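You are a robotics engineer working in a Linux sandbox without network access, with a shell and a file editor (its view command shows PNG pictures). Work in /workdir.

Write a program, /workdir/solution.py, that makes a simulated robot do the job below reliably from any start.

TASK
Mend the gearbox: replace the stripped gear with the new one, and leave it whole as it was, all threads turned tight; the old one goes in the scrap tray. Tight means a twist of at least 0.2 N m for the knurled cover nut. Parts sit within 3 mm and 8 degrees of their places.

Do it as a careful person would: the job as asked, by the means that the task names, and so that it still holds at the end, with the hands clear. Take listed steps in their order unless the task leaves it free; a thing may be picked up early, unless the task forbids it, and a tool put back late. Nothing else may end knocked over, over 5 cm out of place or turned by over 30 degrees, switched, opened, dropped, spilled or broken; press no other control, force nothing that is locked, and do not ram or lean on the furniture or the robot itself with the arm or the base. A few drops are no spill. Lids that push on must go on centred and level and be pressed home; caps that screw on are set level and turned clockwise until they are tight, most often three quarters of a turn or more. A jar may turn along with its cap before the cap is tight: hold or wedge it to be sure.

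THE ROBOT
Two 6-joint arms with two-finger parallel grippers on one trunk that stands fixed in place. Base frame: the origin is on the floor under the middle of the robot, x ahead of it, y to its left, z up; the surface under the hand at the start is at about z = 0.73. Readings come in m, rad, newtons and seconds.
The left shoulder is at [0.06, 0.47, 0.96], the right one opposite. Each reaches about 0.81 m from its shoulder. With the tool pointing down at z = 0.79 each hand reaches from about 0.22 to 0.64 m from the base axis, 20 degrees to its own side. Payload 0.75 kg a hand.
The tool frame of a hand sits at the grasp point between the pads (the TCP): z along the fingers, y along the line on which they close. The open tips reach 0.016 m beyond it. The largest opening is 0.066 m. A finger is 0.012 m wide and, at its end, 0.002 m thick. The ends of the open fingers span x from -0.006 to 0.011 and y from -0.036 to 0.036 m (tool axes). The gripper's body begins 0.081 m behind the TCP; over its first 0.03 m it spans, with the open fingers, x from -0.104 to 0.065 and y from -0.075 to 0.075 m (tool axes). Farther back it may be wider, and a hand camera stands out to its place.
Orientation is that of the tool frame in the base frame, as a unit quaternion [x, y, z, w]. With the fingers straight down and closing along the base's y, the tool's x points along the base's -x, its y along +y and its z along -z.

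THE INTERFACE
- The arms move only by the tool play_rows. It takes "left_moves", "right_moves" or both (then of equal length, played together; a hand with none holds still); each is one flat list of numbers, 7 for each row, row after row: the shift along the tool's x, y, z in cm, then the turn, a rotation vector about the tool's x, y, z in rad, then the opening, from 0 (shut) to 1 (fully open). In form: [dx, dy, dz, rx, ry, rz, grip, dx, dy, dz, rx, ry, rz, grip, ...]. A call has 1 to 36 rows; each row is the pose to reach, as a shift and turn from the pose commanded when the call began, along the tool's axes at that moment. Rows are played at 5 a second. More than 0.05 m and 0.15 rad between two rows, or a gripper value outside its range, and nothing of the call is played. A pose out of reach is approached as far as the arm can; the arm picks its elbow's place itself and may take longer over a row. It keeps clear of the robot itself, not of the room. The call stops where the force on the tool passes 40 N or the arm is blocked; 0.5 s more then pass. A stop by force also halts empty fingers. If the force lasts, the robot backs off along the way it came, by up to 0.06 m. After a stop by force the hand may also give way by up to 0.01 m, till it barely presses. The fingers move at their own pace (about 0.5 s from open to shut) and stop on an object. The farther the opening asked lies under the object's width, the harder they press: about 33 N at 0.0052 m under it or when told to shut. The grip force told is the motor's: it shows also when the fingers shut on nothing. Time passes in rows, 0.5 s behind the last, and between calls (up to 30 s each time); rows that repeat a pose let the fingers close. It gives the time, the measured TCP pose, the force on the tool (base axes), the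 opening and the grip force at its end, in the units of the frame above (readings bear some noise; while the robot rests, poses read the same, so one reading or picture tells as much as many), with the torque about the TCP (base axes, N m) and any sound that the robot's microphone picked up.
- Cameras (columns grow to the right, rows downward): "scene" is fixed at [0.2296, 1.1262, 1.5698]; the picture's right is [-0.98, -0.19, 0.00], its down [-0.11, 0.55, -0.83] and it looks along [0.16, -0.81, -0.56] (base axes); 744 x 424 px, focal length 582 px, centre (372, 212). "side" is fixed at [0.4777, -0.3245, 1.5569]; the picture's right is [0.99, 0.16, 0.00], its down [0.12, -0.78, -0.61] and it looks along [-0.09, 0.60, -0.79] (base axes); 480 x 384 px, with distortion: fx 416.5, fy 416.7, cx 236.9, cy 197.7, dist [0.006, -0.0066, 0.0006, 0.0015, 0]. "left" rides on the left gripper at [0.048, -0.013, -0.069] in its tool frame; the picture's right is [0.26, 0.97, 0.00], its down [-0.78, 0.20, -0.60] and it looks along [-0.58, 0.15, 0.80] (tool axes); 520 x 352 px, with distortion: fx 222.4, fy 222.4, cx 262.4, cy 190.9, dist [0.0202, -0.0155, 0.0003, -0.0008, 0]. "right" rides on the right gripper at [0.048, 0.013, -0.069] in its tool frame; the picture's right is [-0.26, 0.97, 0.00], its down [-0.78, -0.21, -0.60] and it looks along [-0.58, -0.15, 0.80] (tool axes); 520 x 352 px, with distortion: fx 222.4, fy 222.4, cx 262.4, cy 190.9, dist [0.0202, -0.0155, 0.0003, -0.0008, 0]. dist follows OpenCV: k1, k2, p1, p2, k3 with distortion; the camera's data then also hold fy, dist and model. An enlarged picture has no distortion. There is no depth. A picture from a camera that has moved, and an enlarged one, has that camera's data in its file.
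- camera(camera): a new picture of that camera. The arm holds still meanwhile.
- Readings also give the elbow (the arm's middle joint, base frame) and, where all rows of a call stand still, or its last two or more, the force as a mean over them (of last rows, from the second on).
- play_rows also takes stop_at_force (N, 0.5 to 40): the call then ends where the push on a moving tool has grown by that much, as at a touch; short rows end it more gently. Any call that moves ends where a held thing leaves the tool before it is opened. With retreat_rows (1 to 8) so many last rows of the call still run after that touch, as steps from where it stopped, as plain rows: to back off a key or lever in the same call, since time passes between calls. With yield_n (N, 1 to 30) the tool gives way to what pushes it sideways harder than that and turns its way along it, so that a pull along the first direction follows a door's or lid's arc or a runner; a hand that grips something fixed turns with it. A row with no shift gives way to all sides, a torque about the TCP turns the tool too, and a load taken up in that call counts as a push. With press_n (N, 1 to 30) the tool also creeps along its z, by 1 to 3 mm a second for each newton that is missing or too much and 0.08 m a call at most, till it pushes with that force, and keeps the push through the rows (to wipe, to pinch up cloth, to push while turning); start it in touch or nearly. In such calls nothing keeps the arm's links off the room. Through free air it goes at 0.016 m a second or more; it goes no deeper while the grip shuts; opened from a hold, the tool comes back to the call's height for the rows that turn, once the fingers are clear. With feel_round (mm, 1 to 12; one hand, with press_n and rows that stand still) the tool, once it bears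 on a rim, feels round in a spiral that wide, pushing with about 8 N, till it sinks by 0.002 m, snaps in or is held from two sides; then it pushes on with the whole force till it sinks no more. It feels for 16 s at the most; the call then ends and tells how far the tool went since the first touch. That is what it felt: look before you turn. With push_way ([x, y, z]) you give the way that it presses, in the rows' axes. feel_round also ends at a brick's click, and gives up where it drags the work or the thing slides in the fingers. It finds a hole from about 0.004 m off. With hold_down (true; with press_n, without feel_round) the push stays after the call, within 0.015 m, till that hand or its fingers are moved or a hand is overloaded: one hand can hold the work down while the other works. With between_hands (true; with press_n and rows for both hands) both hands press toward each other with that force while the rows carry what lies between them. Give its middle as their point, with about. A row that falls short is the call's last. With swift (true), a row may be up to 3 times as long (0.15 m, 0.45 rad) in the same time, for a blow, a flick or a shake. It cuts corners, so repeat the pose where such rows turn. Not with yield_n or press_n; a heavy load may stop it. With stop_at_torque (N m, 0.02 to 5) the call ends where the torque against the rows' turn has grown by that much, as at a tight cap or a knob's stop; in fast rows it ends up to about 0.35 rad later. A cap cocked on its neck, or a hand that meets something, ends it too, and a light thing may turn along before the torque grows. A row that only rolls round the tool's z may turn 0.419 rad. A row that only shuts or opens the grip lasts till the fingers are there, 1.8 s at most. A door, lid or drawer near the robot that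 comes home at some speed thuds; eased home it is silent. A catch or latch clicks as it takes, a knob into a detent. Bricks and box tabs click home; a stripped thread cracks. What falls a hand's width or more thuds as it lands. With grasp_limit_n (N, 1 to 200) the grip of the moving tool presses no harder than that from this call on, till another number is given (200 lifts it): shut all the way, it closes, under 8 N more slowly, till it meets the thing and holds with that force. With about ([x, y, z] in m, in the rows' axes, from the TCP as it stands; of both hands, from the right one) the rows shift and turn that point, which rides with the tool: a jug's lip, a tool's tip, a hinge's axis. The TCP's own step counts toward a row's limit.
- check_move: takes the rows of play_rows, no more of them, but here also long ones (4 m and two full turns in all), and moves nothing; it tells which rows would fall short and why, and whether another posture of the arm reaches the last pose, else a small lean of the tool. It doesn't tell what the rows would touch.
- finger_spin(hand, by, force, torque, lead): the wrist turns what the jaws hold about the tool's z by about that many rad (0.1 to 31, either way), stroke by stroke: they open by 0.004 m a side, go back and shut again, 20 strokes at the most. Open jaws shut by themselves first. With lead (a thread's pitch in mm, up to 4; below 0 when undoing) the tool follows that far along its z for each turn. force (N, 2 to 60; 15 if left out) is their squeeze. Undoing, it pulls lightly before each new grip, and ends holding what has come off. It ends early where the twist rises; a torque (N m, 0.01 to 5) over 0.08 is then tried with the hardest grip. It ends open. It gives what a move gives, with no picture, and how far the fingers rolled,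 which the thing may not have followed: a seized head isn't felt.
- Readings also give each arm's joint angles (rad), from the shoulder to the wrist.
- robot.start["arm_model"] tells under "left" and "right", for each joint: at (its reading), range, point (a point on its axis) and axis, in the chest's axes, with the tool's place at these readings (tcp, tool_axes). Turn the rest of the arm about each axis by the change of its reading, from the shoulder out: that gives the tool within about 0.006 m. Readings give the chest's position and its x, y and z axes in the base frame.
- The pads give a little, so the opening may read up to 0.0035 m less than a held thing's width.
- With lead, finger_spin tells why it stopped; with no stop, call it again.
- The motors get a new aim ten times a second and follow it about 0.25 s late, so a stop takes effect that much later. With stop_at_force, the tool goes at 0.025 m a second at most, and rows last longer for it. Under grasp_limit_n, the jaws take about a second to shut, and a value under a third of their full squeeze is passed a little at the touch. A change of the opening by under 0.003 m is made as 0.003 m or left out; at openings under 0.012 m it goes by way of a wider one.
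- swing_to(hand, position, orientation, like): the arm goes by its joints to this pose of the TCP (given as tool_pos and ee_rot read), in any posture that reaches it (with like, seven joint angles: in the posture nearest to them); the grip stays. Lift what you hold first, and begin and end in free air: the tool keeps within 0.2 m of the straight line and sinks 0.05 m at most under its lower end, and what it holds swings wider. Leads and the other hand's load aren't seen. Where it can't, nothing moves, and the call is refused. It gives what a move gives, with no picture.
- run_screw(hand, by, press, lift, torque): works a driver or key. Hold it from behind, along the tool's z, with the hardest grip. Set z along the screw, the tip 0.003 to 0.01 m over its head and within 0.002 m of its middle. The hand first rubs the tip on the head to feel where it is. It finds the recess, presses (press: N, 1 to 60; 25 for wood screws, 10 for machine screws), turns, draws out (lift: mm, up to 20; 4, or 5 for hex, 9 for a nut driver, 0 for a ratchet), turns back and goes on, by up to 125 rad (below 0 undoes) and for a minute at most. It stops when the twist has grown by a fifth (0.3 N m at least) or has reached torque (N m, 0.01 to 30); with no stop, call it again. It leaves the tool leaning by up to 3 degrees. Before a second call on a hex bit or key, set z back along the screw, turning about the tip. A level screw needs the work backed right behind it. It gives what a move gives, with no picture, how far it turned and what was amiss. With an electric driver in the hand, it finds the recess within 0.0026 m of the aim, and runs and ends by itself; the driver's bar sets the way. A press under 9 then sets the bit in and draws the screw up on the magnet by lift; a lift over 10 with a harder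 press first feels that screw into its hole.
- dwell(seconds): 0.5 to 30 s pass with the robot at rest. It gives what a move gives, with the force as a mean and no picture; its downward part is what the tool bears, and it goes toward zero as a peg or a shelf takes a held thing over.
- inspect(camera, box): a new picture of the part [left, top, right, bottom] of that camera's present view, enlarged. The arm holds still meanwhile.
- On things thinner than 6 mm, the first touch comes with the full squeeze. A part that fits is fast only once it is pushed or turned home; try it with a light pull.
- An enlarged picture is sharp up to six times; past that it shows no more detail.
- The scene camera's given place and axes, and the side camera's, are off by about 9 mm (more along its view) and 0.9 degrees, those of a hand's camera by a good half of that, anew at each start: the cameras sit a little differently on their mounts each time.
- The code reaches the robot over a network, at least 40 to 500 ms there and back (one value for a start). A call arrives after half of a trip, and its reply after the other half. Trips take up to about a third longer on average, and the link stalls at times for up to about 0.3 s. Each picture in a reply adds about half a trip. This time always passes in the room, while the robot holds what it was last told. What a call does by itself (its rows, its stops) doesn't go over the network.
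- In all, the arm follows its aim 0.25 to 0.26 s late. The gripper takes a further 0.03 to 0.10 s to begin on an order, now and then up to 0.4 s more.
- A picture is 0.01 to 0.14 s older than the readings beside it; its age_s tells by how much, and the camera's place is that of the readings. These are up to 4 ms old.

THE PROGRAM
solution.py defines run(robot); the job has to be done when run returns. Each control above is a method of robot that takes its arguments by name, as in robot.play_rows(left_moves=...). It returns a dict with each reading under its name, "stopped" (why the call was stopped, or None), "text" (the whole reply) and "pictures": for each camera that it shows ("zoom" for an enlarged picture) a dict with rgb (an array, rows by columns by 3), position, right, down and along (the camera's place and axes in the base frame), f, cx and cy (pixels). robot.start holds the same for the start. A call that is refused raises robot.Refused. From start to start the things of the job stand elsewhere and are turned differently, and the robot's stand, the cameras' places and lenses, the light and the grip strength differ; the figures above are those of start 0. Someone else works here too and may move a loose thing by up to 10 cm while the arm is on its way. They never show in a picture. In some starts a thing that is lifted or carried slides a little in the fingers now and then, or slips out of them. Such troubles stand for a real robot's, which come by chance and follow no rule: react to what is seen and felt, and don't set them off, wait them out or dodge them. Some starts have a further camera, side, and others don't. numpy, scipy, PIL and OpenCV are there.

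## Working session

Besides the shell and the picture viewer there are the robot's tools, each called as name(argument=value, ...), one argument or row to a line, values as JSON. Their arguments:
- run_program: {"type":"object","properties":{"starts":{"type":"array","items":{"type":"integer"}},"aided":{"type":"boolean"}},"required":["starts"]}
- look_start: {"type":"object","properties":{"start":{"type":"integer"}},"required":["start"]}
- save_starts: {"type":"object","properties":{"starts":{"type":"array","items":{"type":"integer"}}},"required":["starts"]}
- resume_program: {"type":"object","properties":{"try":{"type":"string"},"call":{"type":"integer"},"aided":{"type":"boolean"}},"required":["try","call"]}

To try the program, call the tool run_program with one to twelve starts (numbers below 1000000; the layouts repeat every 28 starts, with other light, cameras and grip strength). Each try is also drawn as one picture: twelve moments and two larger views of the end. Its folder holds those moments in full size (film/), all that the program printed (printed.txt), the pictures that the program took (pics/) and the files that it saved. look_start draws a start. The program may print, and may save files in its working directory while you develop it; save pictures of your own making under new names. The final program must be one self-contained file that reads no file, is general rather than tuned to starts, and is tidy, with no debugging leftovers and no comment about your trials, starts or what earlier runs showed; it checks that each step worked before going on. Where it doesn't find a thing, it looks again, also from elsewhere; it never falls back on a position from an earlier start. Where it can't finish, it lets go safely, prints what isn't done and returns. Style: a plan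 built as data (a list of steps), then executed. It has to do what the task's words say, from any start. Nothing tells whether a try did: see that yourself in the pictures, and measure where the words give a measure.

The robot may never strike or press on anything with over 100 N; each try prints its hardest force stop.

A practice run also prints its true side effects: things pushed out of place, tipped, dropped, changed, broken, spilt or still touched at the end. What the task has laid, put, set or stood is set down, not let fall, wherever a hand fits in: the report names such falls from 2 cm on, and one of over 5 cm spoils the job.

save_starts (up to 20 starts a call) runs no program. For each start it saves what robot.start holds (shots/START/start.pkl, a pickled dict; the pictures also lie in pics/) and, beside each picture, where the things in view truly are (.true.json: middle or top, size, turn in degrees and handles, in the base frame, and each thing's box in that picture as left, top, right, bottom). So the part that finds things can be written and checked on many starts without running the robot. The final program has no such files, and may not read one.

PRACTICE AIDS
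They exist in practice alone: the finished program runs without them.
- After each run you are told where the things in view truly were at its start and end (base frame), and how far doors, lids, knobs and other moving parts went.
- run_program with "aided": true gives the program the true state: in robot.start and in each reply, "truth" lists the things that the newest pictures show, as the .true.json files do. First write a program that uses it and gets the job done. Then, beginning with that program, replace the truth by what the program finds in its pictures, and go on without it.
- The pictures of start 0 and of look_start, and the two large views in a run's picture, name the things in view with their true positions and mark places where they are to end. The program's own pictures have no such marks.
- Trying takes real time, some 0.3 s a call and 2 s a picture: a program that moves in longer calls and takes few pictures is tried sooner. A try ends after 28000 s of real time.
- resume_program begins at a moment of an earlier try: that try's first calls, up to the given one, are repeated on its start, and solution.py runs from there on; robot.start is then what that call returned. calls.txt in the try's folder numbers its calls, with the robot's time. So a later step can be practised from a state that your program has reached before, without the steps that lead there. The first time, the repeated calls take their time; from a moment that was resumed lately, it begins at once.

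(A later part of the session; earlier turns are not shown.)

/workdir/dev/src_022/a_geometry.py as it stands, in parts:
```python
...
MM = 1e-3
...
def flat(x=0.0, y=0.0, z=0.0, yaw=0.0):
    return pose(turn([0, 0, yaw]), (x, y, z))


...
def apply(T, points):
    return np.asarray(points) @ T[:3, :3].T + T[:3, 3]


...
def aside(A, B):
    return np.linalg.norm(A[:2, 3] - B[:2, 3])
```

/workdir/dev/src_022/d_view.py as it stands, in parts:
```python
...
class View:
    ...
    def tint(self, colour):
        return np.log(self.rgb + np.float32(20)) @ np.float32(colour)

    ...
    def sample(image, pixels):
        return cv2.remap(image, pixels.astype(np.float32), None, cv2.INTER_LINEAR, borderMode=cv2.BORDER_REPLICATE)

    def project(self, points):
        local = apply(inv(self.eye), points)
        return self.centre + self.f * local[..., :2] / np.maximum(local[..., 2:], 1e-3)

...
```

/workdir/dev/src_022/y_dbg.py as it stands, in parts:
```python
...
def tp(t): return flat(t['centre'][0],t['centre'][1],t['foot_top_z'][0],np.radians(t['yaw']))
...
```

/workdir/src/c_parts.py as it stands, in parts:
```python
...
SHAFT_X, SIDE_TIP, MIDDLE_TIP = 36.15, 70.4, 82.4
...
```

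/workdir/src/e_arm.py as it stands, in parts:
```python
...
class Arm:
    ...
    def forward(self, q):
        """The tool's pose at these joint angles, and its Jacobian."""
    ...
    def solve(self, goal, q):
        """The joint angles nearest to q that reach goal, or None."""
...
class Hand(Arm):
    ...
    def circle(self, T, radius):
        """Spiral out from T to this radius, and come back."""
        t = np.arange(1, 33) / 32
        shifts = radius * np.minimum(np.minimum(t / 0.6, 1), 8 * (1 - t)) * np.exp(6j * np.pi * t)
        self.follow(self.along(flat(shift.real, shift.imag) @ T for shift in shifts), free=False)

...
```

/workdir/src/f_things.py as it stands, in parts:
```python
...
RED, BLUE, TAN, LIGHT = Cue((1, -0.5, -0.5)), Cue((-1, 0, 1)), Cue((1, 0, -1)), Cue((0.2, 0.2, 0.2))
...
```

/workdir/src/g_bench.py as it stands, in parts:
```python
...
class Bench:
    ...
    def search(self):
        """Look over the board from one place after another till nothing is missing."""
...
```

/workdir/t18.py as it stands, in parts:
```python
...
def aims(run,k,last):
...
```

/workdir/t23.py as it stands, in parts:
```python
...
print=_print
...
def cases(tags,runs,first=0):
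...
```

```bash
cd /workdir && cat src/y_dbg.py src/z_full.py src/x8.py; cat mock.py; cat smoke.py; cat sm.sh lg.sh; cat t18.py t23.py t25.py
```

```text
import pickle, time, os
np.set_printoptions(precision=4,suppress=True,linewidth=200)
LOG=[]; TXT=[]; SPY=[]
def P(*a):
    TXT.append(f'[{len(LOG)+OFFSET[0]}] '+' '.join(str(x) for x in a))
OFFSET=[0]
def draw(view,shape,T,sc=1.5):
    im=cv2.resize(view.rgb[:,:,::-1],None,fx=sc,fy=sc,interpolation=cv2.INTER_CUBIC)
    if shape is not None:
        for u in (view.shown(shape,T)[1]+.5)*sc-.5:
            cv2.circle(im,tuple(np.round(u*16).astype(int)),13,(0,255,0),-1,cv2.LINE_AA,4)
    return im
def DBG(tag,hand,view,shape,T,q):
    n=len(LOG)+OFFSET[0]
    cv2.imwrite(f'fit_{n:03d}_{tag.split()[0]}.jpg',draw(view,shape,T))
    LOG[-1][3].setdefault('fits',[]).append(dict(tag=tag,q=q,T=T,eye=view.eye,tool=hand.tool,gap=hand.gap,side=hand.side,read=hand.read,blocked=cv2.imencode('.png',view.blocked)[1]))
    P('  fit',tag,f'q={q:.2f}',show(T))
class Spy:
    def __init__(s,robot): s.r=robot; s.start=robot.start; s.Refused=robot.Refused; s.truth={t['name']:t for t in robot.start.get('truth') or []}
    def __getattr__(s,name):
        if name.startswith('__'): raise AttributeError(name)
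        def call(**kw):
            o=getattr(s.r,name)(**kw)
            for t in o.get('truth') or []: s.truth[t['name']]=t
            LOG.append((name,kw,o,{})); s.last=o
            extra={k:v for k,v in o.items() if not k.startswith(('left_','right_','chest','text','pictures','truth','left joints allow','right joints allow')) and k!='t' and v is not None and 'of its own' not in k}
            if extra: P('!!',extra)
            return o
        return call
def finish(robot):
    out=[]
    for name,kw,o,x in LOG:
        o=dict(o)
        if o.get('pictures'):
            o['pictures']={k:{**p,'rgb':cv2.imencode('.png',p['rgb'])[1]} for k,p in o['pictures'].items()}
        out.append((name,kw,o,x))
    pickle.dump(dict(start=robot.start,log=out,offset=OFFSET[0]),open('log.pkl','wb'))
    open('log.txt','w').write('\n'.join(TXT)+'\n')
class Pk(pickle.Pickler):
    def persistent_id(s,o):
        if isinstance(o,Spy): return 'robot'
        if isinstance(o,type) and globals().get(o.__name__) is o and o.__module__==Trouble.__module__: return 'class:'+o.__name__
class Upk(pickle.Unpickler):
    def persistent_load(s,i): return SPY[0] if i=='robot' else globals()[i[6:]]
def snap(name,state):
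    n=len(LOG)+OFFSET[0]
    with open(f'snap_{name}.pkl','wb') as f: Pk(f).dump((n,state))
    P('SNAP',name,n)
def unsnap(path):
    n,state=Upk(open(path,'rb')).load(); OFFSET[0]=n
    return state
def run(robot):
    spy=Spy(robot); SPY.append(spy)
    try: work(spy)
    except Exception:
        import traceback; P(traceback.format_exc()); print(traceback.format_exc()[-600:])
    finally: finish(robot)
def tp(t): return flat(t['centre'][0],t['centre'][1],t['foot_top_z'][0],np.radians(t['yaw']))
def show(T): return f'{np.round(T[:3,3]*1e3,1)} yaw {np.degrees(heading(T)):.1f} tilt {np.degrees(min(tilt(T),np.pi-tilt(T))):.1f}'
def TR(*names):
    for n,t in SPY[0].truth.items():
        if any(k in n for k in names): P('   truth',n,t.get('centre'),t.get('yaw'),t.get('tilt'),t.get('foot_top_z'))
_print=print
def print(*a): P('PRINT',*a); TR('gear','nut','scrap tray'); _print(f'[{len(LOG)+OFFSET[0]}]',*[str(x)[:110] for x in a])
def STEP(job,k,what):
    P('==== step',k,what,'t',getattr(SPY[0],'last',{}).get('t') if LOG else 0); snap(str(k),(job,k)); TR('housing')
def trace(cls,name,fmt):
    f=getattr(cls,name)
    def g(*a,**k):
        r=f(*a,**k); P(fmt(r,*a,**k)); return r
    setattr(cls,name,g)
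def lean(h): return f'lean {np.round(turn_vector(h.lean)/DEG,1)} rise {h.rise*1e3:.1f}'
def gripstr(G): return f'{np.round(G[:3,3]*1e3,1)} tiltxy {np.round(np.degrees(np.arcsin(G[:2,2])),1)}'
trace(Hand,'carry',lambda r,h,T,*a,**k:f' carry z {(T[2,3]-BOARD_Z)*1e3:.1f} err {np.round((h.load.pose-T)[:3,3]*1e3,1)} tilt {tilt(h.load.pose)/DEG:.1f} gap {h.gap:.1f}')
trace(Hand,'check_load',lambda r,h:f' grip {gripstr(h.load.grip)}')
trace(Hand,'look',lambda r,h,*a,**k:f'   {h.side} {lean(h)}')
trace(Hand,'true_up',lambda r,h,*a:f' flange {show(h.flange)}')
trace(Job,'close_on',lambda r,j,h,p,f:f' closed {h.gap:.1f} at {gripstr(inv(h.tool)@p.pose)}')
trace(Job,'best_grasp',lambda r,j,p,pl:f'GRASP {p.name} {r[0].side} {show(p.pose@r[1])}')
trace(Job,'best_stop',lambda r,j,h,pl:f'STOP {r[0]} {show(r[1])}')
trace(Hand,'twist',lambda r,h,c,s,a,*x,**k:f' twist {a} tz {r[h.side+"_ft_torque"][2]} roll {h.q[5]:.2f} gap {h.gap:.1f}')
trace(Hand,'circle',lambda r,h,T,rad:f' CIRCLE {rad} z {(h.load.pose[2,3]-BOARD_Z)*1e3:.1f} err {np.round((h.tool-T)[:3,3]*1e3,1)}')
trace(Hand,'settle',lambda r,h,T,**k:f' settled {np.round((h.tool-T)[:3,3]*1e3,1)}')
trace(Job,'is_off',lambda r,j,h:f' off {r}')
def work(robot):
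    if os.path.exists('/workdir/resume.txt') and robot.start['t']>0:
        job,k=unsnap(open('/workdir/resume.txt').read().strip()); execute(job,k)
    else: execute(Job(robot))
def work(robot):
    job,k=unsnap('/workdir/runs/023_start84/snap_6.pkl')
    part=Part('motor pinion',(27,27,26),8,(TAN,),motor_pinion_shape(),slot='pinion',shaft=-SHAFT_X)
    part.pose=job.on_shaft(part,37)
    def lift(hand,part,rise):
        hand.twist(part.pose,hand.tool,1.2,0.1,bear=0)
        hand.jaws(25); hand.go(raised(hand.tool,50),0.012)
    job.lift=lift
    job.pick(part,job.hands[0],pose(down(0),(0,0,.0244))@flat(*-PAD))
    job.withdraw()
import json,pickle,glob,time,sys
src=''.join(open(f).read() for f in sorted(glob.glob('/workdir/src/[a-i]_*.py')))
exec(src)
SAG_PER_REACH*=0; PLAY_PER_REACH*=0
def DBG(*a): pass
def P(*a): pass
def show(*a): pass
def STEP(*a): pass
class Fake:
    class Refused(Exception): pass
    def __init__(s,n):
        s.start=pickle.load(open(f'shots/{n}/start.pkl','rb')); s.arm={k:Arm(s,k) for k in('left','right')}
        s.cmd={k:a.read for k,a in s.arm.items()}; s.q={k:a.q for k,a in s.arm.items()}; s.gap={k:66 for k in s.arm}; s.held={k:None for k in s.arm}
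        tr={}
        for f in glob.glob(f'shots/{n}/pics/*.true.json'):
            for t in json.load(open(f))['things']: tr[t['name']]=t
        tp=lambda t:flat(*t['centre'][:2],BOARD_Z,np.radians(t['yaw']))
        H=s.H=tp(tr['gearbox housing'])
        s.T={'housing':H,'new gear':tp(tr['new gear']),'scrap tray':tp(tr['scrap tray']) if 'scrap tray' in tr else flat(.36,-.08,BOARD_Z),'board':tp(tr['grey project board']) if 'grey project board' in tr else flat(.37,.17,BOARD_Z,-1.57),
          'nut':H@flat(z=.072),'cover':H@flat(z=.064),'output gear':H@flat(.03615,0,.037),'stripped gear':H@flat(z=.037),'motor pinion':H@flat(-.03615,0,.037)}
        s.parts={p.name:p for p in gearbox_parts()}; s.calls=0; s.t=0; s.free=False; s.pics=0
    def play_rows(s,left_moves=None,right_moves=None,**o):
        k='left' if left_moves else 'right'; rows=np.reshape(left_moves or right_moves,(-1,7)); A=s.arm[k]; s.calls+=1; s.t+=len(rows)*.2+.8
        prev=base=s.cmd[k]; stopped=None; tz=0
        for r in rows:
            T=base@pose(turn(r[3:6]),r[:3]/100); d,a=apart(prev,T); v=turn_vector((inv(prev)@T)[:3,:3])
            if d>.05 or a>(0.419 if np.hypot(*v[:2])<.01 else .15): raise s.Refused(f'row {d} {a}')
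            q=A.solve(T,s.q[k]); assert q is not None and (q>A.limits[:,0]).all() and (q<A.limits[:,1]).all(),('IK',k,q,T[:3,3])
            s.q[k]=q; prev=T
            if s.held[k] and s.held[k][0]=='nut' and not s.free:
                s.T['nut']=raised(s.T['nut'],-v[2]/2/np.pi); h=(s.T['nut'][2,3]-BOARD_Z)/MM
                if h>78: s.T['nut']=raised(s.T['nut'],78-h)
                if h<72:
                    s.T['nut']=raised(s.T['nut'],72-h); tz=.35
                    if 'stop_at_torque' in o: stopped='torque'; break
        s.cmd[k]=T; real=T
        if s.held[k]:
            n,g=s.held[k]; p=s.parts[n]; W=T@g
            if n=='nut' and not s.free:
                if s.T['nut'][2,3]>BOARD_Z+.0779 and W[2,3]>s.T['nut'][2,3]+.002: s.free=True
                else: real=flat(z=s.T['nut'][2,3]-W[2,3])@T
            if n!='nut' or s.free:
                floor=BOARD_Z+MM*(p.seat if aside(W,s.H)<.045 else 4 if aside(W,s.T['scrap tray'])<.03 else 0)
                real=flat(z=max(0,floor-W[2,3]))@T; s.T[n]=real@g
        if rows[-1,6]>0:
            s.gap[k]=rows[-1,6]*66
            if s.held[k] and s.held[k][0]=='nut' and aside(s.T['nut'],s.H)<.004: s.free=False
            s.held[k]=None
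        elif not s.held[k]:
            s.gap[k]=0
            for n,p in s.parts.items():
                if np.linalg.norm(apply(s.T[n],UP*p.hold*MM)-apply(T,PAD))<.006: s.held[k]=(n,inv(T)@s.T[n]); s.gap[k]=p.width-1
        q=A.solve(real,s.q[k]); Q=np.insert(q*A.mirror,2,0)
        return {'stopped':stopped,k+'_joint angles':Q,k+'_tool_pos':real[:3,3],k+'_grip_width':s.gap[k]*MM,k+'_ft_torque':[0,0,tz],k+'_force':[0,0,0]}
def sight(h,thing,guesses,reach,*a,**k):
    F.pics+=1; T=F.T[thing.name]
    return T if min(apart(T,g)[0] for g in guesses)<reach+.006 else None
def view(h,*a,**k): F.pics+=1; return type('V',(),{})()
Hand.sight=sight; Hand.view=view; Hand.calibrate=lambda h:None
Thing.spot=lambda t,views,c,r,height=0,under=0:[(F.T[t.name],.9)]
def note_gearbox(s,v):
    for p in s.parts.values():
        if p.place=='seat': p.pose=F.T[p.name]
Bench.note_gearbox=note_gearbox
pk=Job.pick; sd=Job.set_down; mt=Job.mount
tl=lambda T:f'{(np.pi-tilt(T))/DEG:.0f}'.replace('0','',1) if np.pi-tilt(T)<.02 else f'/{(np.pi-tilt(T))/DEG:.0f}'
def pick(s,p,h,g): OUT.append(f'| {h.side[0].upper()}{tl(p.pose@g)} {p.name[:3]}'); pk(s,p,h,g)
def set_down(s,h,pl,T): OUT.append(f'>{"tray" if pl=="tray" else "(%.2f,%.2f)"%tuple(T[:2,3])}'); sd(s,h,pl,T)
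def mount(s,h,T): OUT.append('>S'); mt(s,h,T)
Job.pick,Job.set_down,Job.mount=pick,set_down,mount
for n in map(int,sys.argv[1:]):
    F=Fake(n); OUT=[]; t0=time.time(); job=Job(F)
    for h in job.hands: h.sag*=0; h.play*=0; h.aim=h.read
    try: execute(job)
    except AssertionError as e: print(e,[h.q for h in job.hands])
    print(n,F.calls,F.pics,round(F.t),f'{time.time()-t0:.0f}s',' '.join(OUT))
# replays the replies of an old run into solution.py (module not importable, as on the robot) to catch crashes early
import pickle,sys,os,cv2,numpy as np
d=pickle.load(open('/workdir/runs/020_start28/log.pkl','rb'))
class Done(BaseException): pass
class R:
    class Refused(Exception): pass
    start=d['start']; k=0
    def __getattr__(s,name):
        def call(**kw):
            if R.k>=4: raise Done
            n,_,o,_=d['log'][R.k]; R.k+=1; o=dict(o)
            if o.get('pictures'): o['pictures']={k:{**p,'rgb':cv2.imdecode(p['rgb'],1)} for k,p in o['pictures'].items()}
            return o
        return call
os.makedirs('/tmp/smoke',exist_ok=True); os.chdir('/tmp/smoke')
import types; m=types.ModuleType('sol'); sys.modules['sol']=m; exec(compile(open('/workdir/solution.py').read(),'solution.py','exec'),m.__dict__); del sys.modules['sol']
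try: m.run(R())
except Done: print('smoke ok')
#!/bin/bash
# summary of a run
for d in /workdir/runs/$1_start*; do echo "== ${d##*_}: $(grep -c CIRCLE $d/log.txt) circles; $(grep 'felt' $d/log.txt | tail -1 | sed 's/  */ /g')"; grep "PRINT\|Error\|Trouble:" $d/log.txt | sed 's/PRINT //; s/Trouble: //' | cut -c1-${2:-90} | head -${3:-9}; done
#!/bin/bash
# lg.sh run from to [exclude-regex]
awk -F'[][]' -v a=$2 -v b=$3 '$2>=a && $2<=b' /workdir/runs/$1/log.txt | grep -v "${4:-truth\|lean\|SNAP}" | sed 's/  */ /g' | cut -c1-120
import sys,os,re,glob
src=open('/workdir/solution.py').read()
exec(src)
print=_print
np.set_printoptions(precision=1,suppress=True,linewidth=200)
SPY.append(None)
def aims(run,k,last):
    n,(job,_)=Upk(open(f'/workdir/runs/{run}/snap_{k}.pkl','rb')).load()
    d=pickle.load(open(f'/workdir/runs/{run}/log.pkl','rb')); off=d['offset']
    H={h.side:h for h in job.hands}
    for i in range(n,last):
        name,kw,o,x=d['log'][i-off]
        if name!='play_rows': continue
        s='left' if 'left_moves' in kw else 'right'; h=H[s]
        r=np.array(kw[s+'_moves']).reshape(-1,7)
        h.aim=h.aim@pose(turn(r[-1,3:6]),r[-1,:3]/100); h.note(o)
        if o['stopped']: h.aim=h.read
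        yield i+1,h,len(r),o
if __name__=='__main__':
  for i,h,n,o in aims(sys.argv[1],int(sys.argv[2]),int(sys.argv[4])):
    if i>=int(sys.argv[3]):
        qa=h.solve(h.aim,h.q)
        print(i,n,h.read[:3,3]*1e3,'aim-read',(h.aim-h.read)[:3,3]*1e3,'lag mrad',(qa-h.q)*1e3,'F',o[h.side+'_force'],f'gap {h.gap:.1f}')
import sys,os,re,glob
exec(open('/workdir/solution.py').read())
print=_print
np.set_printoptions(precision=2,suppress=True,linewidth=200)
NAMES={'nut':'knurled cover nut','cover':'gear cover','output gear':'output gear','stripped gear':'stripped gear','new gear':'new gear'}
def cases(tags,runs,first=0):
  for run in runs:
    d=pickle.load(open(run+'/log.pkl','rb')); tr={t['name']:t for t in d['start'].get('truth') or []}
    for i,(n,kw,o,x) in enumerate(d['log']):
        for t in o.get('truth') or []: tr[t['name']]=t
        for f in x.get('fits',[]):
            if f['tag'] in tags and i>=first:
                p=dict(list(o['pictures'].values())[0]); p['rgb']=cv2.imdecode(p['rgb'],1)
                v=View(p,f['eye']); v.blocked=cv2.imdecode(f['blocked'],0)
                yield run[5:],i+1+d['offset'],v,dict(tr),f
def inview(v,T,size):
    pts=apply(T,np.array([(a*size[0]/2,b*size[1]/2,8) for a in (-.9,0,.9) for b in (-.7,.7)])*MM); px=v.project(pts)
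    ok=(px>2).all(1)&(px<v.size-3).all(1); px=np.clip(px,0,v.size-1).astype(int)
    return (ok&(v.blocked[px[:,1],px[:,0]]==0)).mean()
if __name__=='__main__':
  cov=gearbox_parts()[1]
  opts={'L5':(LIGHT,),'L2':(Cue((1,1,1),1,2),),'C3':(Cue((1,1,1),2,3),),'B2':(Cue((-1,.5,.5),1,2),),'L2B2':(Cue((1,1,1),1,2),Cue((-1,.5,.5),1,2)),'mix':(Cue((-1,1,1),1,3),)}
  print(list(opts))
  for run,n,v,tr,f in cases(('wide',),sorted(glob.glob('runs/02[02]_start*')),100):
    t=tr['gear cover']; T=tp(t)
    if T[2,3]>.745 or inview(v,T,cov.size)<.9: continue
    out=[]
    for k,c in opts.items():
        cov.cues=c; G=cov.spot([v],WORK_MIDDLE,WORK_REACH)
        r=next((i for i,(g,s) in enumerate(G) if aside(g,T)<.035 and abs(wrap(heading(g)-heading(T),np.pi))<.2),None)
        out.append(f'{r}:{G[r][1]:.2f}/{G[0 if r else 1][1]:.2f}' if r is not None else f'-:    /{G[0][1]:.2f}')
    print(run[4:],n,*out,flush=True)
# offline: rank of the true place among the guesses, per part, in wide views (with masks of the others)
from t23 import *
parts=gearbox_parts(); H=housing_shape(('middle','output'))
res={p.name:[] for p in parts}
for run,n,v,tr,f in cases(('wide','board'),sorted(glob.glob('runs/02[02]_start*')),int(sys.argv[1])):
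    base=v.blocked.copy()
    for p in parts:
        t=tr.get(NAMES[p.name])
        if t is None: continue
        T=tp(t)
        if T[2,3]>.745 or inview(v,T,p.size)<.9: continue
        v.blocked=base.copy()
        hs=[x for k,x in tr.items() if 'housing' in k][0]
        v.block(apply(tp(hs),np.vstack([H.points,H.points*(1,1,0)])))
        for o in parts:
            if o is not p and NAMES[o.name] in tr and tp(tr[NAMES[o.name]])[2,3]<.745:
                v.block(apply(tp(tr[NAMES[o.name]]),np.vstack([o.shape.points,o.shape.points*(1,1,0)])))
        vis=inview(v,T,p.size)
        G=p.spot([v],WORK_MIDDLE,WORK_REACH)
        G.sort(key=lambda g:.5*max(aside(g[0],T),.1)-g[1])
        r=next((i for i,(g,s) in enumerate(G) if aside(g,T)<.04 and (p.round or abs(wrap(heading(g)-heading(T),np.pi))<.2)),None)
        res[p.name].append((run[4:],n,r,None if r is None else round(float(G[r][1]),2),round(vis,1)))
for k,v in res.items():
    print(k,len(v),'scores',np.percentile([x[3] for x in v if x[3]],[0,10,50]) if v else '',[x for x in v if x[2]!=0])
```

```bash
cd /workdir && cat ed.py; cat > t33.py <<'E'
# blueness of both ends in the first view over the housing (step 3)
from t23 import *
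ring=np.c_[circle(16,(SHAFT_X,0)),np.full(48,55)]*MM
for run in sorted(glob.glob('runs/02[36]_start*')):
    n0=int(re.search(r'SNAP 3 (\d+)',open(run+'/log.txt').read()).group(1))
    for r,n,v,tr,f in cases(('housing',),[run],n0):
        T=f['T']; t=tp(tr['output gear'])
        T=min((T,T@flat(yaw=np.pi)),key=lambda T:aside(T@flat(SHAFT_X*MM),t))
        out=[]
        for a in (0,np.pi):
            px=v.project(apply(T@flat(yaw=a),ring))[None]
            seen=(v.sample(v.blocked,px)==0)&(px>0).all(2)&(px<v.size).all(2)
            b=v.sample(v.tint(BLUE.colour),px)
            out.append(f'{seen.mean():.2f} {np.median(b[seen]):.2f} {np.percentile(b[seen],80):.2f} |')
        print(r,n,*out); break
E
python3 t33.py
```

```text
def edit(p,*pairs):
    p='/workdir/src/'+p; s=open(p).read()
    for a,b in pairs:
        if isinstance(a,tuple):
            i=s.index(a[0]); j=s.index(a[1],i) if a[1] else len(s); s=s[:i]+b+s[j:]
        else:
            assert s.count(a)==1,(p,a,s.count(a)); s=s.replace(a,b)
    open(p,'w').write(s)
023_start73 41 0.81 0.20 0.22 | 1.00 0.01 0.03 |
023_start78 40 1.00 0.24 0.26 | 1.00 0.12 0.13 |
023_start79 46 0.88 0.18 0.20 | 1.00 0.04 0.06 |
023_start80 50 0.92 0.11 0.17 | 1.00 -0.00 0.02 |
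023_start81 40 1.00 0.26 0.31 | 1.00 0.09 0.10 |
023_start83 40 1.00 0.18 0.22 | 1.00 0.00 0.01 |
023_start84 40 0.94 0.15 0.19 | 1.00 0.00 0.03 |
023_start85 40 1.00 0.05 0.09 | 1.00 -0.03 -0.01 |
023_start86 41 0.94 0.21 0.24 | 1.00 0.06 0.08 |
023_start87 54 0.96 0.26 0.29 | 1.00 0.08 0.09 |
023_start88 42 1.00 0.20 0.21 | 1.00 0.13 0.14 |
023_start89 40 1.00 0.21 0.23 | 1.00 0.09 0.10 |
026_start100 53 1.00 0.33 0.40 | 1.00 0.10 0.11 |
026_start101 46 0.92 0.21 0.25 | 1.00 0.04 0.06 |
026_start90 40 1.00 0.15 0.20 | 1.00 0.04 0.06 |
026_start91 47 0.96 0.29 0.31 | 1.00 0.04 0.15 |
026_start92 54 1.00 0.18 0.22 | 1.00 0.03 0.04 |
026_start93 41 1.00 0.26 0.27 | 1.00 0.09 0.10 |
026_start94 40 1.00 0.16 0.24 | 1.00 0.01 0.03 |
026_start95 40 0.92 0.22 0.28 | 1.00 0.03 0.05 |
026_start96 40 0.96 -0.02 0.01 | 1.00 -0.10 -0.09 |
026_start97 48 1.00 0.12 0.15 | 1.00 0.01 0.05 |
026_start98 40 0.94 0.14 0.22 | 1.00 -0.01 0.00 |
026_start99 57 0.92 0.25 0.28 | 1.00 0.07 0.08 |
```

```bash
cd /workdir && sed -i "s/SNAP 3 /SNAP 6 /" t33.py && python3 t33.py 2>&1 | awk '{printf "%s;  ", $0; if (NR%2==0) print ""}'
```

```text
023_start73 157 1.00 0.74 0.78 | 1.00 0.04 0.05 |;  023_start78 168 1.00 0.88 0.91 | 1.00 0.05 0.07 |;  
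023_start79 166 1.00 0.71 0.75 | 0.75 0.01 0.02 |;  023_start80 171 1.00 0.80 0.83 | 0.83 0.02 0.04 |;  
023_start81 166 1.00 0.80 0.83 | 1.00 0.05 0.06 |;  023_start83 171 1.00 0.63 0.68 | 1.00 -0.04 -0.04 |;  
023_start84 163 1.00 0.64 0.68 | 1.00 -0.02 -0.01 |;  023_start85 162 1.00 0.70 0.73 | 0.79 -0.01 0.00 |;  
023_start86 163 1.00 0.85 0.86 | 1.00 -0.01 0.05 |;  023_start87 185 1.00 0.71 0.75 | 1.00 0.05 0.06 |;  
023_start88 163 1.00 0.97 1.00 | 1.00 0.09 0.12 |;  023_start89 156 1.00 0.83 0.87 | 0.79 0.06 0.09 |;  
026_start100 170 1.00 1.02 1.05 | 1.00 0.02 0.07 |;  026_start101 163 1.00 0.82 0.83 | 0.88 -0.01 0.01 |;  
026_start90 166 1.00 0.91 0.93 | 1.00 0.00 0.01 |;  026_start91 173 1.00 0.74 0.81 | 1.00 0.00 0.12 |;  
026_start92 177 1.00 0.83 0.86 | 1.00 -0.06 -0.02 |;  026_start93 163 0.88 0.69 0.70 | 1.00 0.04 0.05 |;  
026_start94 159 1.00 0.86 0.88 | 1.00 -0.01 0.01 |;  026_start95 165 1.00 0.77 0.82 | 0.79 -0.05 -0.01 |;  
026_start96 157 1.00 0.65 0.69 | 0.92 -0.09 -0.06 |;  026_start97 182 1.00 0.70 0.77 | 1.00 0.00 0.05 |;  
026_start98 158 1.00 0.94 0.95 | 0.94 -0.02 -0.00 |;  026_start99 182 1.00 0.97 1.00 | 0.88 0.03 0.06 |;  
```

```bash
cd /workdir && cat > t34.py <<'E'
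from t18 import *
np.set_printoptions(precision=2,suppress=True,linewidth=200)
for run in ['026_start96','026_start90','026_start94','023_start84','023_start79']:
    txt=open(f'runs/{run}/log.txt').read()
    n1=int(re.search(r'SNAP 13 (\d+)',txt).group(1))
    X=[];Y=[]
    for i,h,n,o in aims(run,12,n1):
        qa=h.solve(h.aim,h.q); J=h.forward(h.q)[1]
        X.append(qa-h.q); Y.append(J.T@np.r_[o[h.side+'_force'],o[h.side+'_ft_torque']]); hh=h
    X=np.array(X);Y=np.array(Y)
    out=[]
    for j in range(6):
        A=np.c_[X[:,j],np.ones(len(X))]; c=np.linalg.lstsq(A,Y[:,j],rcond=None)[0]
        out.append(f'{c[0]:.0f} ({np.corrcoef(X[:,j],Y[:,j])[0,1]:.2f})')
    print(run,len(X),out)
E
python3 t34.py; for r in 026_start96 026_start90; do n=$(grep -n "felt" runs/$r/log.txt | tail -1 | sed 's/.*:\[\([0-9]*\)\].*/\1/'); echo $r $n; python3 t18.py $r 12 $((n-24)) $((n-12)) | cut -c1-170; done
```

```text
026_start96 151 ['-19 (-0.17)', '-9 (-0.12)', '-100 (-0.34)', '-4 (-0.10)', '-50 (-0.27)', '-4 (-0.73)']
026_start90 87 ['-26 (-0.08)', '-7 (-0.06)', '-98 (-0.22)', '13 (0.13)', '-70 (-0.23)', '-4 (-0.72)']
026_start94 107 ['-7 (-0.03)', '29 (0.23)', '49 (0.18)', '-3 (-0.06)', '-20 (-0.11)', '-7 (-0.91)']
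023_start84 91 ['-38 (-0.25)', '9 (0.10)', '-126 (-0.24)', '-6 (-0.14)', '-50 (-0.36)', '-3 (-0.55)']
023_start79 111 ['8 (0.05)', '8 (0.05)', '-131 (-0.36)', '3 (0.06)', '-35 (-0.26)', '-3 (-0.56)']
026_start96 536
513 8 [329.1 244.5 836.8] aim-read [ 0.6 -1.   0.5] lag mrad [  1.    1.1  -3.9   0.1   1.6 -11.5] F [-0.2, 0.2, -1.0] gap 37.1
514 1 [329.3 244.6 836.9] aim-read [ 0.4 -1.1  0.4] lag mrad [  1.5   1.3  -3.8   0.3   1.6 -11.5] F [0.6, -0.1, 0.0] gap 24.8
515 36 [330.  242.4 837. ] aim-read [0. 0. 0.] lag mrad [0. 0. 0. 0. 0. 0.] F [-0.3, 0.3, 0.6] gap 24.1
516 1 [330.  242.4 837. ] aim-read [-0. -0. -0.] lag mrad [  0.  -0.   0.   0.   0. -25.] F [-0.2, 0.0, 0.9] gap 37.1
517 6 [330.2 242.9 837.1] aim-read [-0.2 -0.5 -0.1] lag mrad [ -0.4   0.4  -0.1   4.5  -0.7 -30.7] F [0.7, -0.3, 0.9] gap 37.1
519 2 [330.2 242.9 837.1] aim-read [ 0.4 -0.9 -1.9] lag mrad [  0.7   5.1   0.2   1.5  -8.  -24.5] F [-1.1, 1.2, 1.7] gap 37.1
520 2 [330.6 242.6 837. ] aim-read [ 0.  -0.6 -1.8] lag mrad [  0.6   5.   -0.    1.8  -5.  -24.7] F [-1.8, 1.5, 2.8] gap 37.1
521 2 [331.  242.6 836.8] aim-read [-0.4 -0.6 -1.6] lag mrad [  1.1   4.6  -0.2   2.3  -2.8 -30. ] F [0.1, 1.9, 2.1] gap 37.1
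522 2 [331.1 242.5 836.7] aim-read [-0.5 -0.5 -1.5] lag mrad [  1.    4.7  -0.8   2.6  -1.1 -26.3] F [-0.4, 0.2, -0.8] gap 37.1
523 6 [332.4 243.2 835.3] aim-read [ 1.4 -2.1  2.4] lag mrad [  0.6  -2.5  -6.8   3.2   3.  -29.4] F [-2.1, 2.5, -2.0] gap 37.1
524 6 [332.4 241.3 837.1] aim-read [ 2.3 -1.2  2.2] lag mrad [  0.2  -1.8  -6.9  -3.8   1.8 -20.6] F [-0.8, -0.1, -1.2] gap 37.1
026_start90 497
473 2 [429.1  92.9 838.4] aim-read [ 4.7 -4.4 16.3] lag mrad [  0.1 -25.3  -9.9  -1.2  -3.2  -9.5] F [-9.1, 8.4, 0.3] gap 24.4
474 2 [429.   92.8 838.4] aim-read [ 4.7 -4.5 16.3] lag mrad [  0.2 -25.2 -10.2  -1.3  -3.  -12.2] F [-8.6, 8.8, 0.3] gap 24.4
475 1 [429.6  92.7 838.9] aim-read [ 4.1 -4.4 15.8] lag mrad [  0.1 -26.   -6.8   0.7  -5.1  -0.2] F [-6.5, 5.9, -0.4] gap 37.5
476 7 [430.4  92.3 838.8] aim-read [ 3.3 -4.  15.9] lag mrad [  0.5 -26.3  -6.5   1.2  -1.1   6.5] F [4.0, -4.1, -0.6] gap 37.5
478 6 [427.3  95.6 837.5] aim-read [ 3.7 -3.8 18.2] lag mrad [  0.2 -32.6  -3.7  -0.4  -2.3   1.4] F [5.9, -5.6, -1.5] gap 37.5
479 6 [426.9  96.3 838.3] aim-read [ 3.9 -4.3 17.3] lag mrad [  0.3 -27.1 -10.9   0.8   2.5   1.4] F [-0.5, -0.2, -1.0] gap 37.5
480 1 [426.4  96.  838.4] aim-read [ 4.4 -4.  17.2] lag mrad [ -1.4 -27.2 -10.3   2.6   1.1  -0.6] F [-1.2, 0.3, -0.4] gap 24.8
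481 36 [426.9  94.3 838.1] aim-read [ 5.1 -4.  15.8] lag mrad [ -1.4 -20.9 -16.9  -0.4   5.1 -14.7] F [-8.4, 7.3, 0.4] gap 24.8
482 36 [426.6  94.4 838.2] aim-read [0. 0. 0.] lag mrad [0. 0. 0. 0. 0. 0.] F [7.0, -6.9, 3.1] gap 24.1
483 1 [426.1  94.2 837.8] aim-read [0.5 0.2 0.4] lag mrad [ -0.2  -0.6  -0.4  -2.1  -0.1 -14. ] F [4.9, -4.3, 1.3] gap 37.0
484 4 [426.9  93.9 838.7] aim-read [-0.3  0.5 -0.5] lag mrad [ -0.5  -0.1   1.9   0.7  -0.  -18.5] F [3.2, -3.8, 1.5] gap 37.0
```

```bash
cd /workdir && cat > t34.py <<'E'
from t18 import *
np.set_printoptions(precision=2,suppress=True,linewidth=200)
# contact stiffness: consecutive calls where the tool hardly moved but the aim did
for run in ['026_start96','026_start90','026_start94','023_start84','023_start79','023_start88']:
    txt=open(f'runs/{run}/log.txt').read()
    n1=int(re.search(r'SNAP 13 (\d+)',txt).group(1)); last={}; out=[]
    for i,h,n,o in aims(run,3,n1):
        cur=((h.aim-h.read)[2,3]*1e3,o[h.side+'_force'][2],h.read[:3,3].copy(),h.gap,o['stopped'])
        p=last.get(h.side); last[h.side]=cur
        if p and not cur[4] and cur[3]<40 and np.linalg.norm(cur[2]-p[2])<.004 and cur[0]-p[0]<-2.5 and cur[1]>1.5:
            r=np.linalg.norm((cur[2]-h.pivots[1])[:2])
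            out.append(f'r{r:.2f} {cur[0]-p[0]:.1f}mm {cur[1]-p[1]:+.1f}N')
    print(run,' | '.join(out[:9]))
E
python3 t34.py; python3 t18.py 026_start90 12 484 500 | cut -c1-70,125-170;  python3 t18.py 026_start96 12 524 545 | cut -c1-70,115-170 | head -12
```

```text
026_start96 r0.31 -2.9mm +10.5N | r0.55 -3.6mm +3.9N | r0.55 -2.7mm +3.3N
026_start90 r0.38 -3.2mm +7.2N | r0.43 -3.0mm +5.3N | r0.50 -3.0mm +4.8N | r0.50 -3.0mm +3.6N | r0.47 -2.8mm +3.5N | r0.47 -3.0mm +2.2N | r0.52 -3.1mm +3.9N | r0.52 -3.0mm +2.9N
026_start94 r0.48 -2.6mm +2.8N | r0.48 -2.7mm +2.4N | r0.48 -2.7mm +3.6N | r0.36 -2.8mm +10.2N | r0.30 -2.7mm +12.6N | r0.36 -2.7mm +0.7N | r0.45 -2.8mm +6.3N | r0.48 -4.0mm +4.4N
023_start84 r0.44 -2.7mm +4.8N | r0.44 -2.8mm +6.0N | r0.61 -2.8mm +2.5N | r0.40 -3.7mm +1.9N | r0.40 -3.4mm +1.8N | r0.40 -3.1mm +3.5N
023_start79 r0.38 -2.7mm +6.2N | r0.38 -3.8mm +12.4N | r0.38 -4.8mm +13.7N | r0.32 -3.0mm +7.2N | r0.53 -2.5mm +2.0N | r0.53 -2.9mm +5.5N | r0.51 -2.8mm +4.3N | r0.38 -3.1mm +4.7N
023_start88 r0.42 -3.1mm +3.0N | r0.42 -2.7mm +2.3N | r0.36 -2.8mm +6.7N | r0.50 -2.9mm +7.0N | r0.42 -4.6mm +8.2N | r0.42 -4.5mm +5.2N | r0.42 -4.1mm +5.3N | r0.42 -2.5mm +4.5N
484 4 [426.9  93.9 838.7] aim-read [-0.3  0.5 -0.5] lag mrad [ -0.5  -.0
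486 2 [428.2  92.4 841.7] aim-read [ 3.  -2.8 12.9] lag mrad [  0.7 -27.0
487 2 [429.   92.7 842.3] aim-read [ 2.1 -3.2 12.3] lag mrad [  0.5 -27.0
488 2 [429.7  92.2 843.9] aim-read [ 1.4 -2.7 10.7] lag mrad [  0.9 -17.0
489 2 [429.7  92.1 844.4] aim-read [ 1.3 -2.6 10.2] lag mrad [  0.9 -17.0
490 7 [432.1  91.1 848.3] aim-read [ 1.7 -1.7  7.4] lag mrad [  0.5 -17.0
491 8 [431.1  92.7 843.4] aim-read [ 0.5 -1.1  2. ] lag mrad [  0.8  -7.0
492 6 [430.4  93.3 837.8] aim-read [ 0.5 -1.1  4.5] lag mrad [  0.7  -7.0
493 6 [429.7  93.3 837.8] aim-read [ 0.8 -1.   4.3] lag mrad [  1.2  -7.0
494 1 [430.4  93.5 837.9] aim-read [ 0.1 -1.2  4.2] lag mrad [  1.7  -.8
495 2 [430.4  93.4 837.9] aim-read [ 1.  -1.3  2.2] lag mrad [  0.7  -.8
496 2 [430.4  93.3 837.9] aim-read [ 0.9 -1.4  2.3] lag mrad [  0.9  -.8
497 2 [430.6  93.  837.9] aim-read [ 0.6 -1.3  2.3] lag mrad [  1.1  -.8
498 1 [431.4  92.6 838.1] aim-read [-0.2 -0.9  2.1] lag mrad [  0.9  -6.7
499 6 [431.7  92.4 848. ] aim-read [ 0.7 -1.   4.9] lag mrad [  0.8  -6.7
500 1 [431.1  93.  848.6] aim-read [ 1.3 -1.6  4.3] lag mrad [  0.8  -5.8
524 6 [332.4 241.3 837.1] aim-read [ 2.3 -1.2  2.2] lag mrad [  0.2  --1.2] gap 37.1
525 6 [334.7 241.1 837.7] aim-read [ 0.5 -0.7  1.5] lag mrad [  0.   -0.3] gap 37.1
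526 6 [333.7 242.  837. ] aim-read [ 1.1 -1.3  2. ] lag mrad [ -0.2  -.8] gap 37.1
527 1 [333.6 242.  837.1] aim-read [ 1.2 -1.3  1.9] lag mrad [ -0.3  -.3] gap 24.8
528 2 [333.6 242.  837. ] aim-read [ 1.2 -1.5 -0.4] lag mrad [  0.5   .7] gap 24.8
529 2 [333.6 241.7 837. ] aim-read [ 1.2 -1.3 -0.4] lag mrad [  1.1   .8] gap 24.8
530 2 [333.6 241.5 837.1] aim-read [ 1.1 -1.3 -0.5] lag mrad [  1.2   .2] gap 24.5
531 2 [333.7 241.4 837.2] aim-read [ 0.9 -1.3 -0.6] lag mrad [  1.9   .7] gap 24.5
532 2 [333.7 241.3 837.2] aim-read [ 0.9 -1.4 -0.6] lag mrad [  2.1   .4] gap 24.1
533 2 [333.7 241.1 837.2] aim-read [ 0.8 -1.4 -0.6] lag mrad [  2.9   .7] gap 24.1
534 2 [333.9 240.6 837. ] aim-read [ 0.5 -1.  -0.4] lag mrad [  2.7   .4] gap 24.1
535 2 [333.9 240.4 837.1] aim-read [ 0.4 -1.  -0.5] lag mrad [  3.4   .2] gap 24.5
```

```bash
cd /workdir && grep -h -A1 "felt" runs/02[36]_start*/log.txt | tr -d '\n' | sed 's/--/\n/g; s/  */ /g' | sed 's/0\.//g' | sed 's/\] *\[[0-9]*\] .*/]/' | cut -c1-120
```

```text
[455] felt 02 [ 03 -03 04 -01 04 -01]
[478] felt -0 [2 2 26 28 34 38]
[470] felt 04 [ 06 02 -01 03 -01 -01]
[493] felt 05 [-02 01 03 -03 01 - ]
[522] felt 01 [16 12 18 2 2 28 29 36]
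[483] felt -01 [-01  -01 02 11  ]
[507] felt 01 [   01  02]
[534] felt 02 [2 27 36 29]
[462] felt 02 [06 03 05  08 08]
[484] felt 01 [3 42 42]
[541] felt -06 [06 03 02 06 09 15 05 05 06 04 05 05 05 15 04 03 07 18]
[568] felt -04 [ 01 02 15 14 14 05 05 08 12 - 05 16 15 05 08 - 16 - ]
[588] felt -04 [3 35 44]
[525] felt -0 [27 29 25 27 23 14 17 25 25 31 32 41]
[444] felt 02 [-01 01 03 03 01 04]
[468] felt -04 [24 28 36 36]
[434] felt 07 [ 04 -07 -08 -07 02 -12]
[483] felt 08 [21 39 28 26]
[465] felt 01 [ 01 03 07 04 08 -01]
[496] felt 04 [2 33 29 24 12 14 1 27 34 41]
[484] felt 03 [ 02 -04 -05 02 - 01]
[514] felt 01 [25 24 2 12 21 26 36 37]
[438] felt -01 [ 12 01 01 - 01 -03]
[461] felt 05 [3 3 3]
[470] felt -01 [02 04  04  11]
[493] felt -01 [15 2 36 37]
[448] felt 07 [02 02 04 05 02 03]
[475] felt 05 [27 2 18 17 07 15 25 23 41 37]
[454] felt 01 [ 05 -02 06 07 04 06]
[478] felt -0 [ 08 08 04 1 03]
[503] felt 03 [14 26 26 37 28 4 ]
[474] felt 04 [ 02 07 05 -03 02 07]
[497] felt 0 [33 38 35]
[489] felt 0 [ 06 08  -04 08 - ]
[519] felt 02 [2 2 2 28 23 17 16 11 22 24 26 3 35]
[462] felt 04 [ 02 03 03 03 05 -02]
[484] felt 04 [04 07 04 05 08 05]
[512] felt 04 [08 08 16 15 24 22 3 34 36]
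[486] felt 07 [ 02 05 -07 04 -08 03]
[509] felt 03 [ 03 04 07 05 -01 -01]
[537] felt 06 [22 18 17 08 12 21 26 3 36]
[437] felt 04 [-01 - -01 - -01 - ]
[469] felt -01 [11 31 14 13 2 32 1 26 09 19 2 34 08 28 04 04 1 15]
[487] felt -01 [12 02 16 22 31 32 44]
[536] felt 03 [19 15 09 12 12 22 28 4 41]
[539] felt 04 [ 07 -01 03 04 05 -01]
[562] felt -0 [3 29 32]
[502] felt 05 [-02  -03 -05 -01 -04]
[531] felt 03 [21 29 3 1 12 09 22 23 3 46]
```

```bash
cd /workdir && cat > hy.sh <<'E'
#!/bin/bash
# housing's turn and shift between the steps of a run
for d in /workdir/runs/$1_start*; do grep "truth gearbox housing" $d/log.txt | sed 's/.*housing //; s/[][,]//g' | awk -v n=${d##*start} '{if(NR==1){x=$1;y=$2;a=$4} X=$1;Y=$2;A=$4} END{printf "%s: %.0fmm %.0fdeg | ", n, 1000*sqrt((X-x)^2+(Y-y)^2), A-a}'; done; echo
E
chmod +x hy.sh; ./hy.sh 023; ./hy.sh 026
```

```text
73: 1mm -1deg | 78: 1mm -1deg | 79: 1mm 0deg | 80: 3mm -3deg | 81: 1mm 0deg | 83: 1mm 0deg | 84: 0mm -2deg | 85: 1mm -1deg | 86: 0mm 1deg | 87: 2mm -2deg | 88: 1mm 0deg | 89: 1mm 0deg | 
100: 1mm 2deg | 101: 1mm -1deg | 90: 1mm -1deg | 91: 1mm 0deg | 92: 1mm 0deg | 93: 1mm 1deg | 94: 2mm 0deg | 95: 0mm -1deg | 96: 1mm -39deg | 97: 1mm 0deg | 98: 1mm 1deg | 99: 1mm 1deg | 
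```

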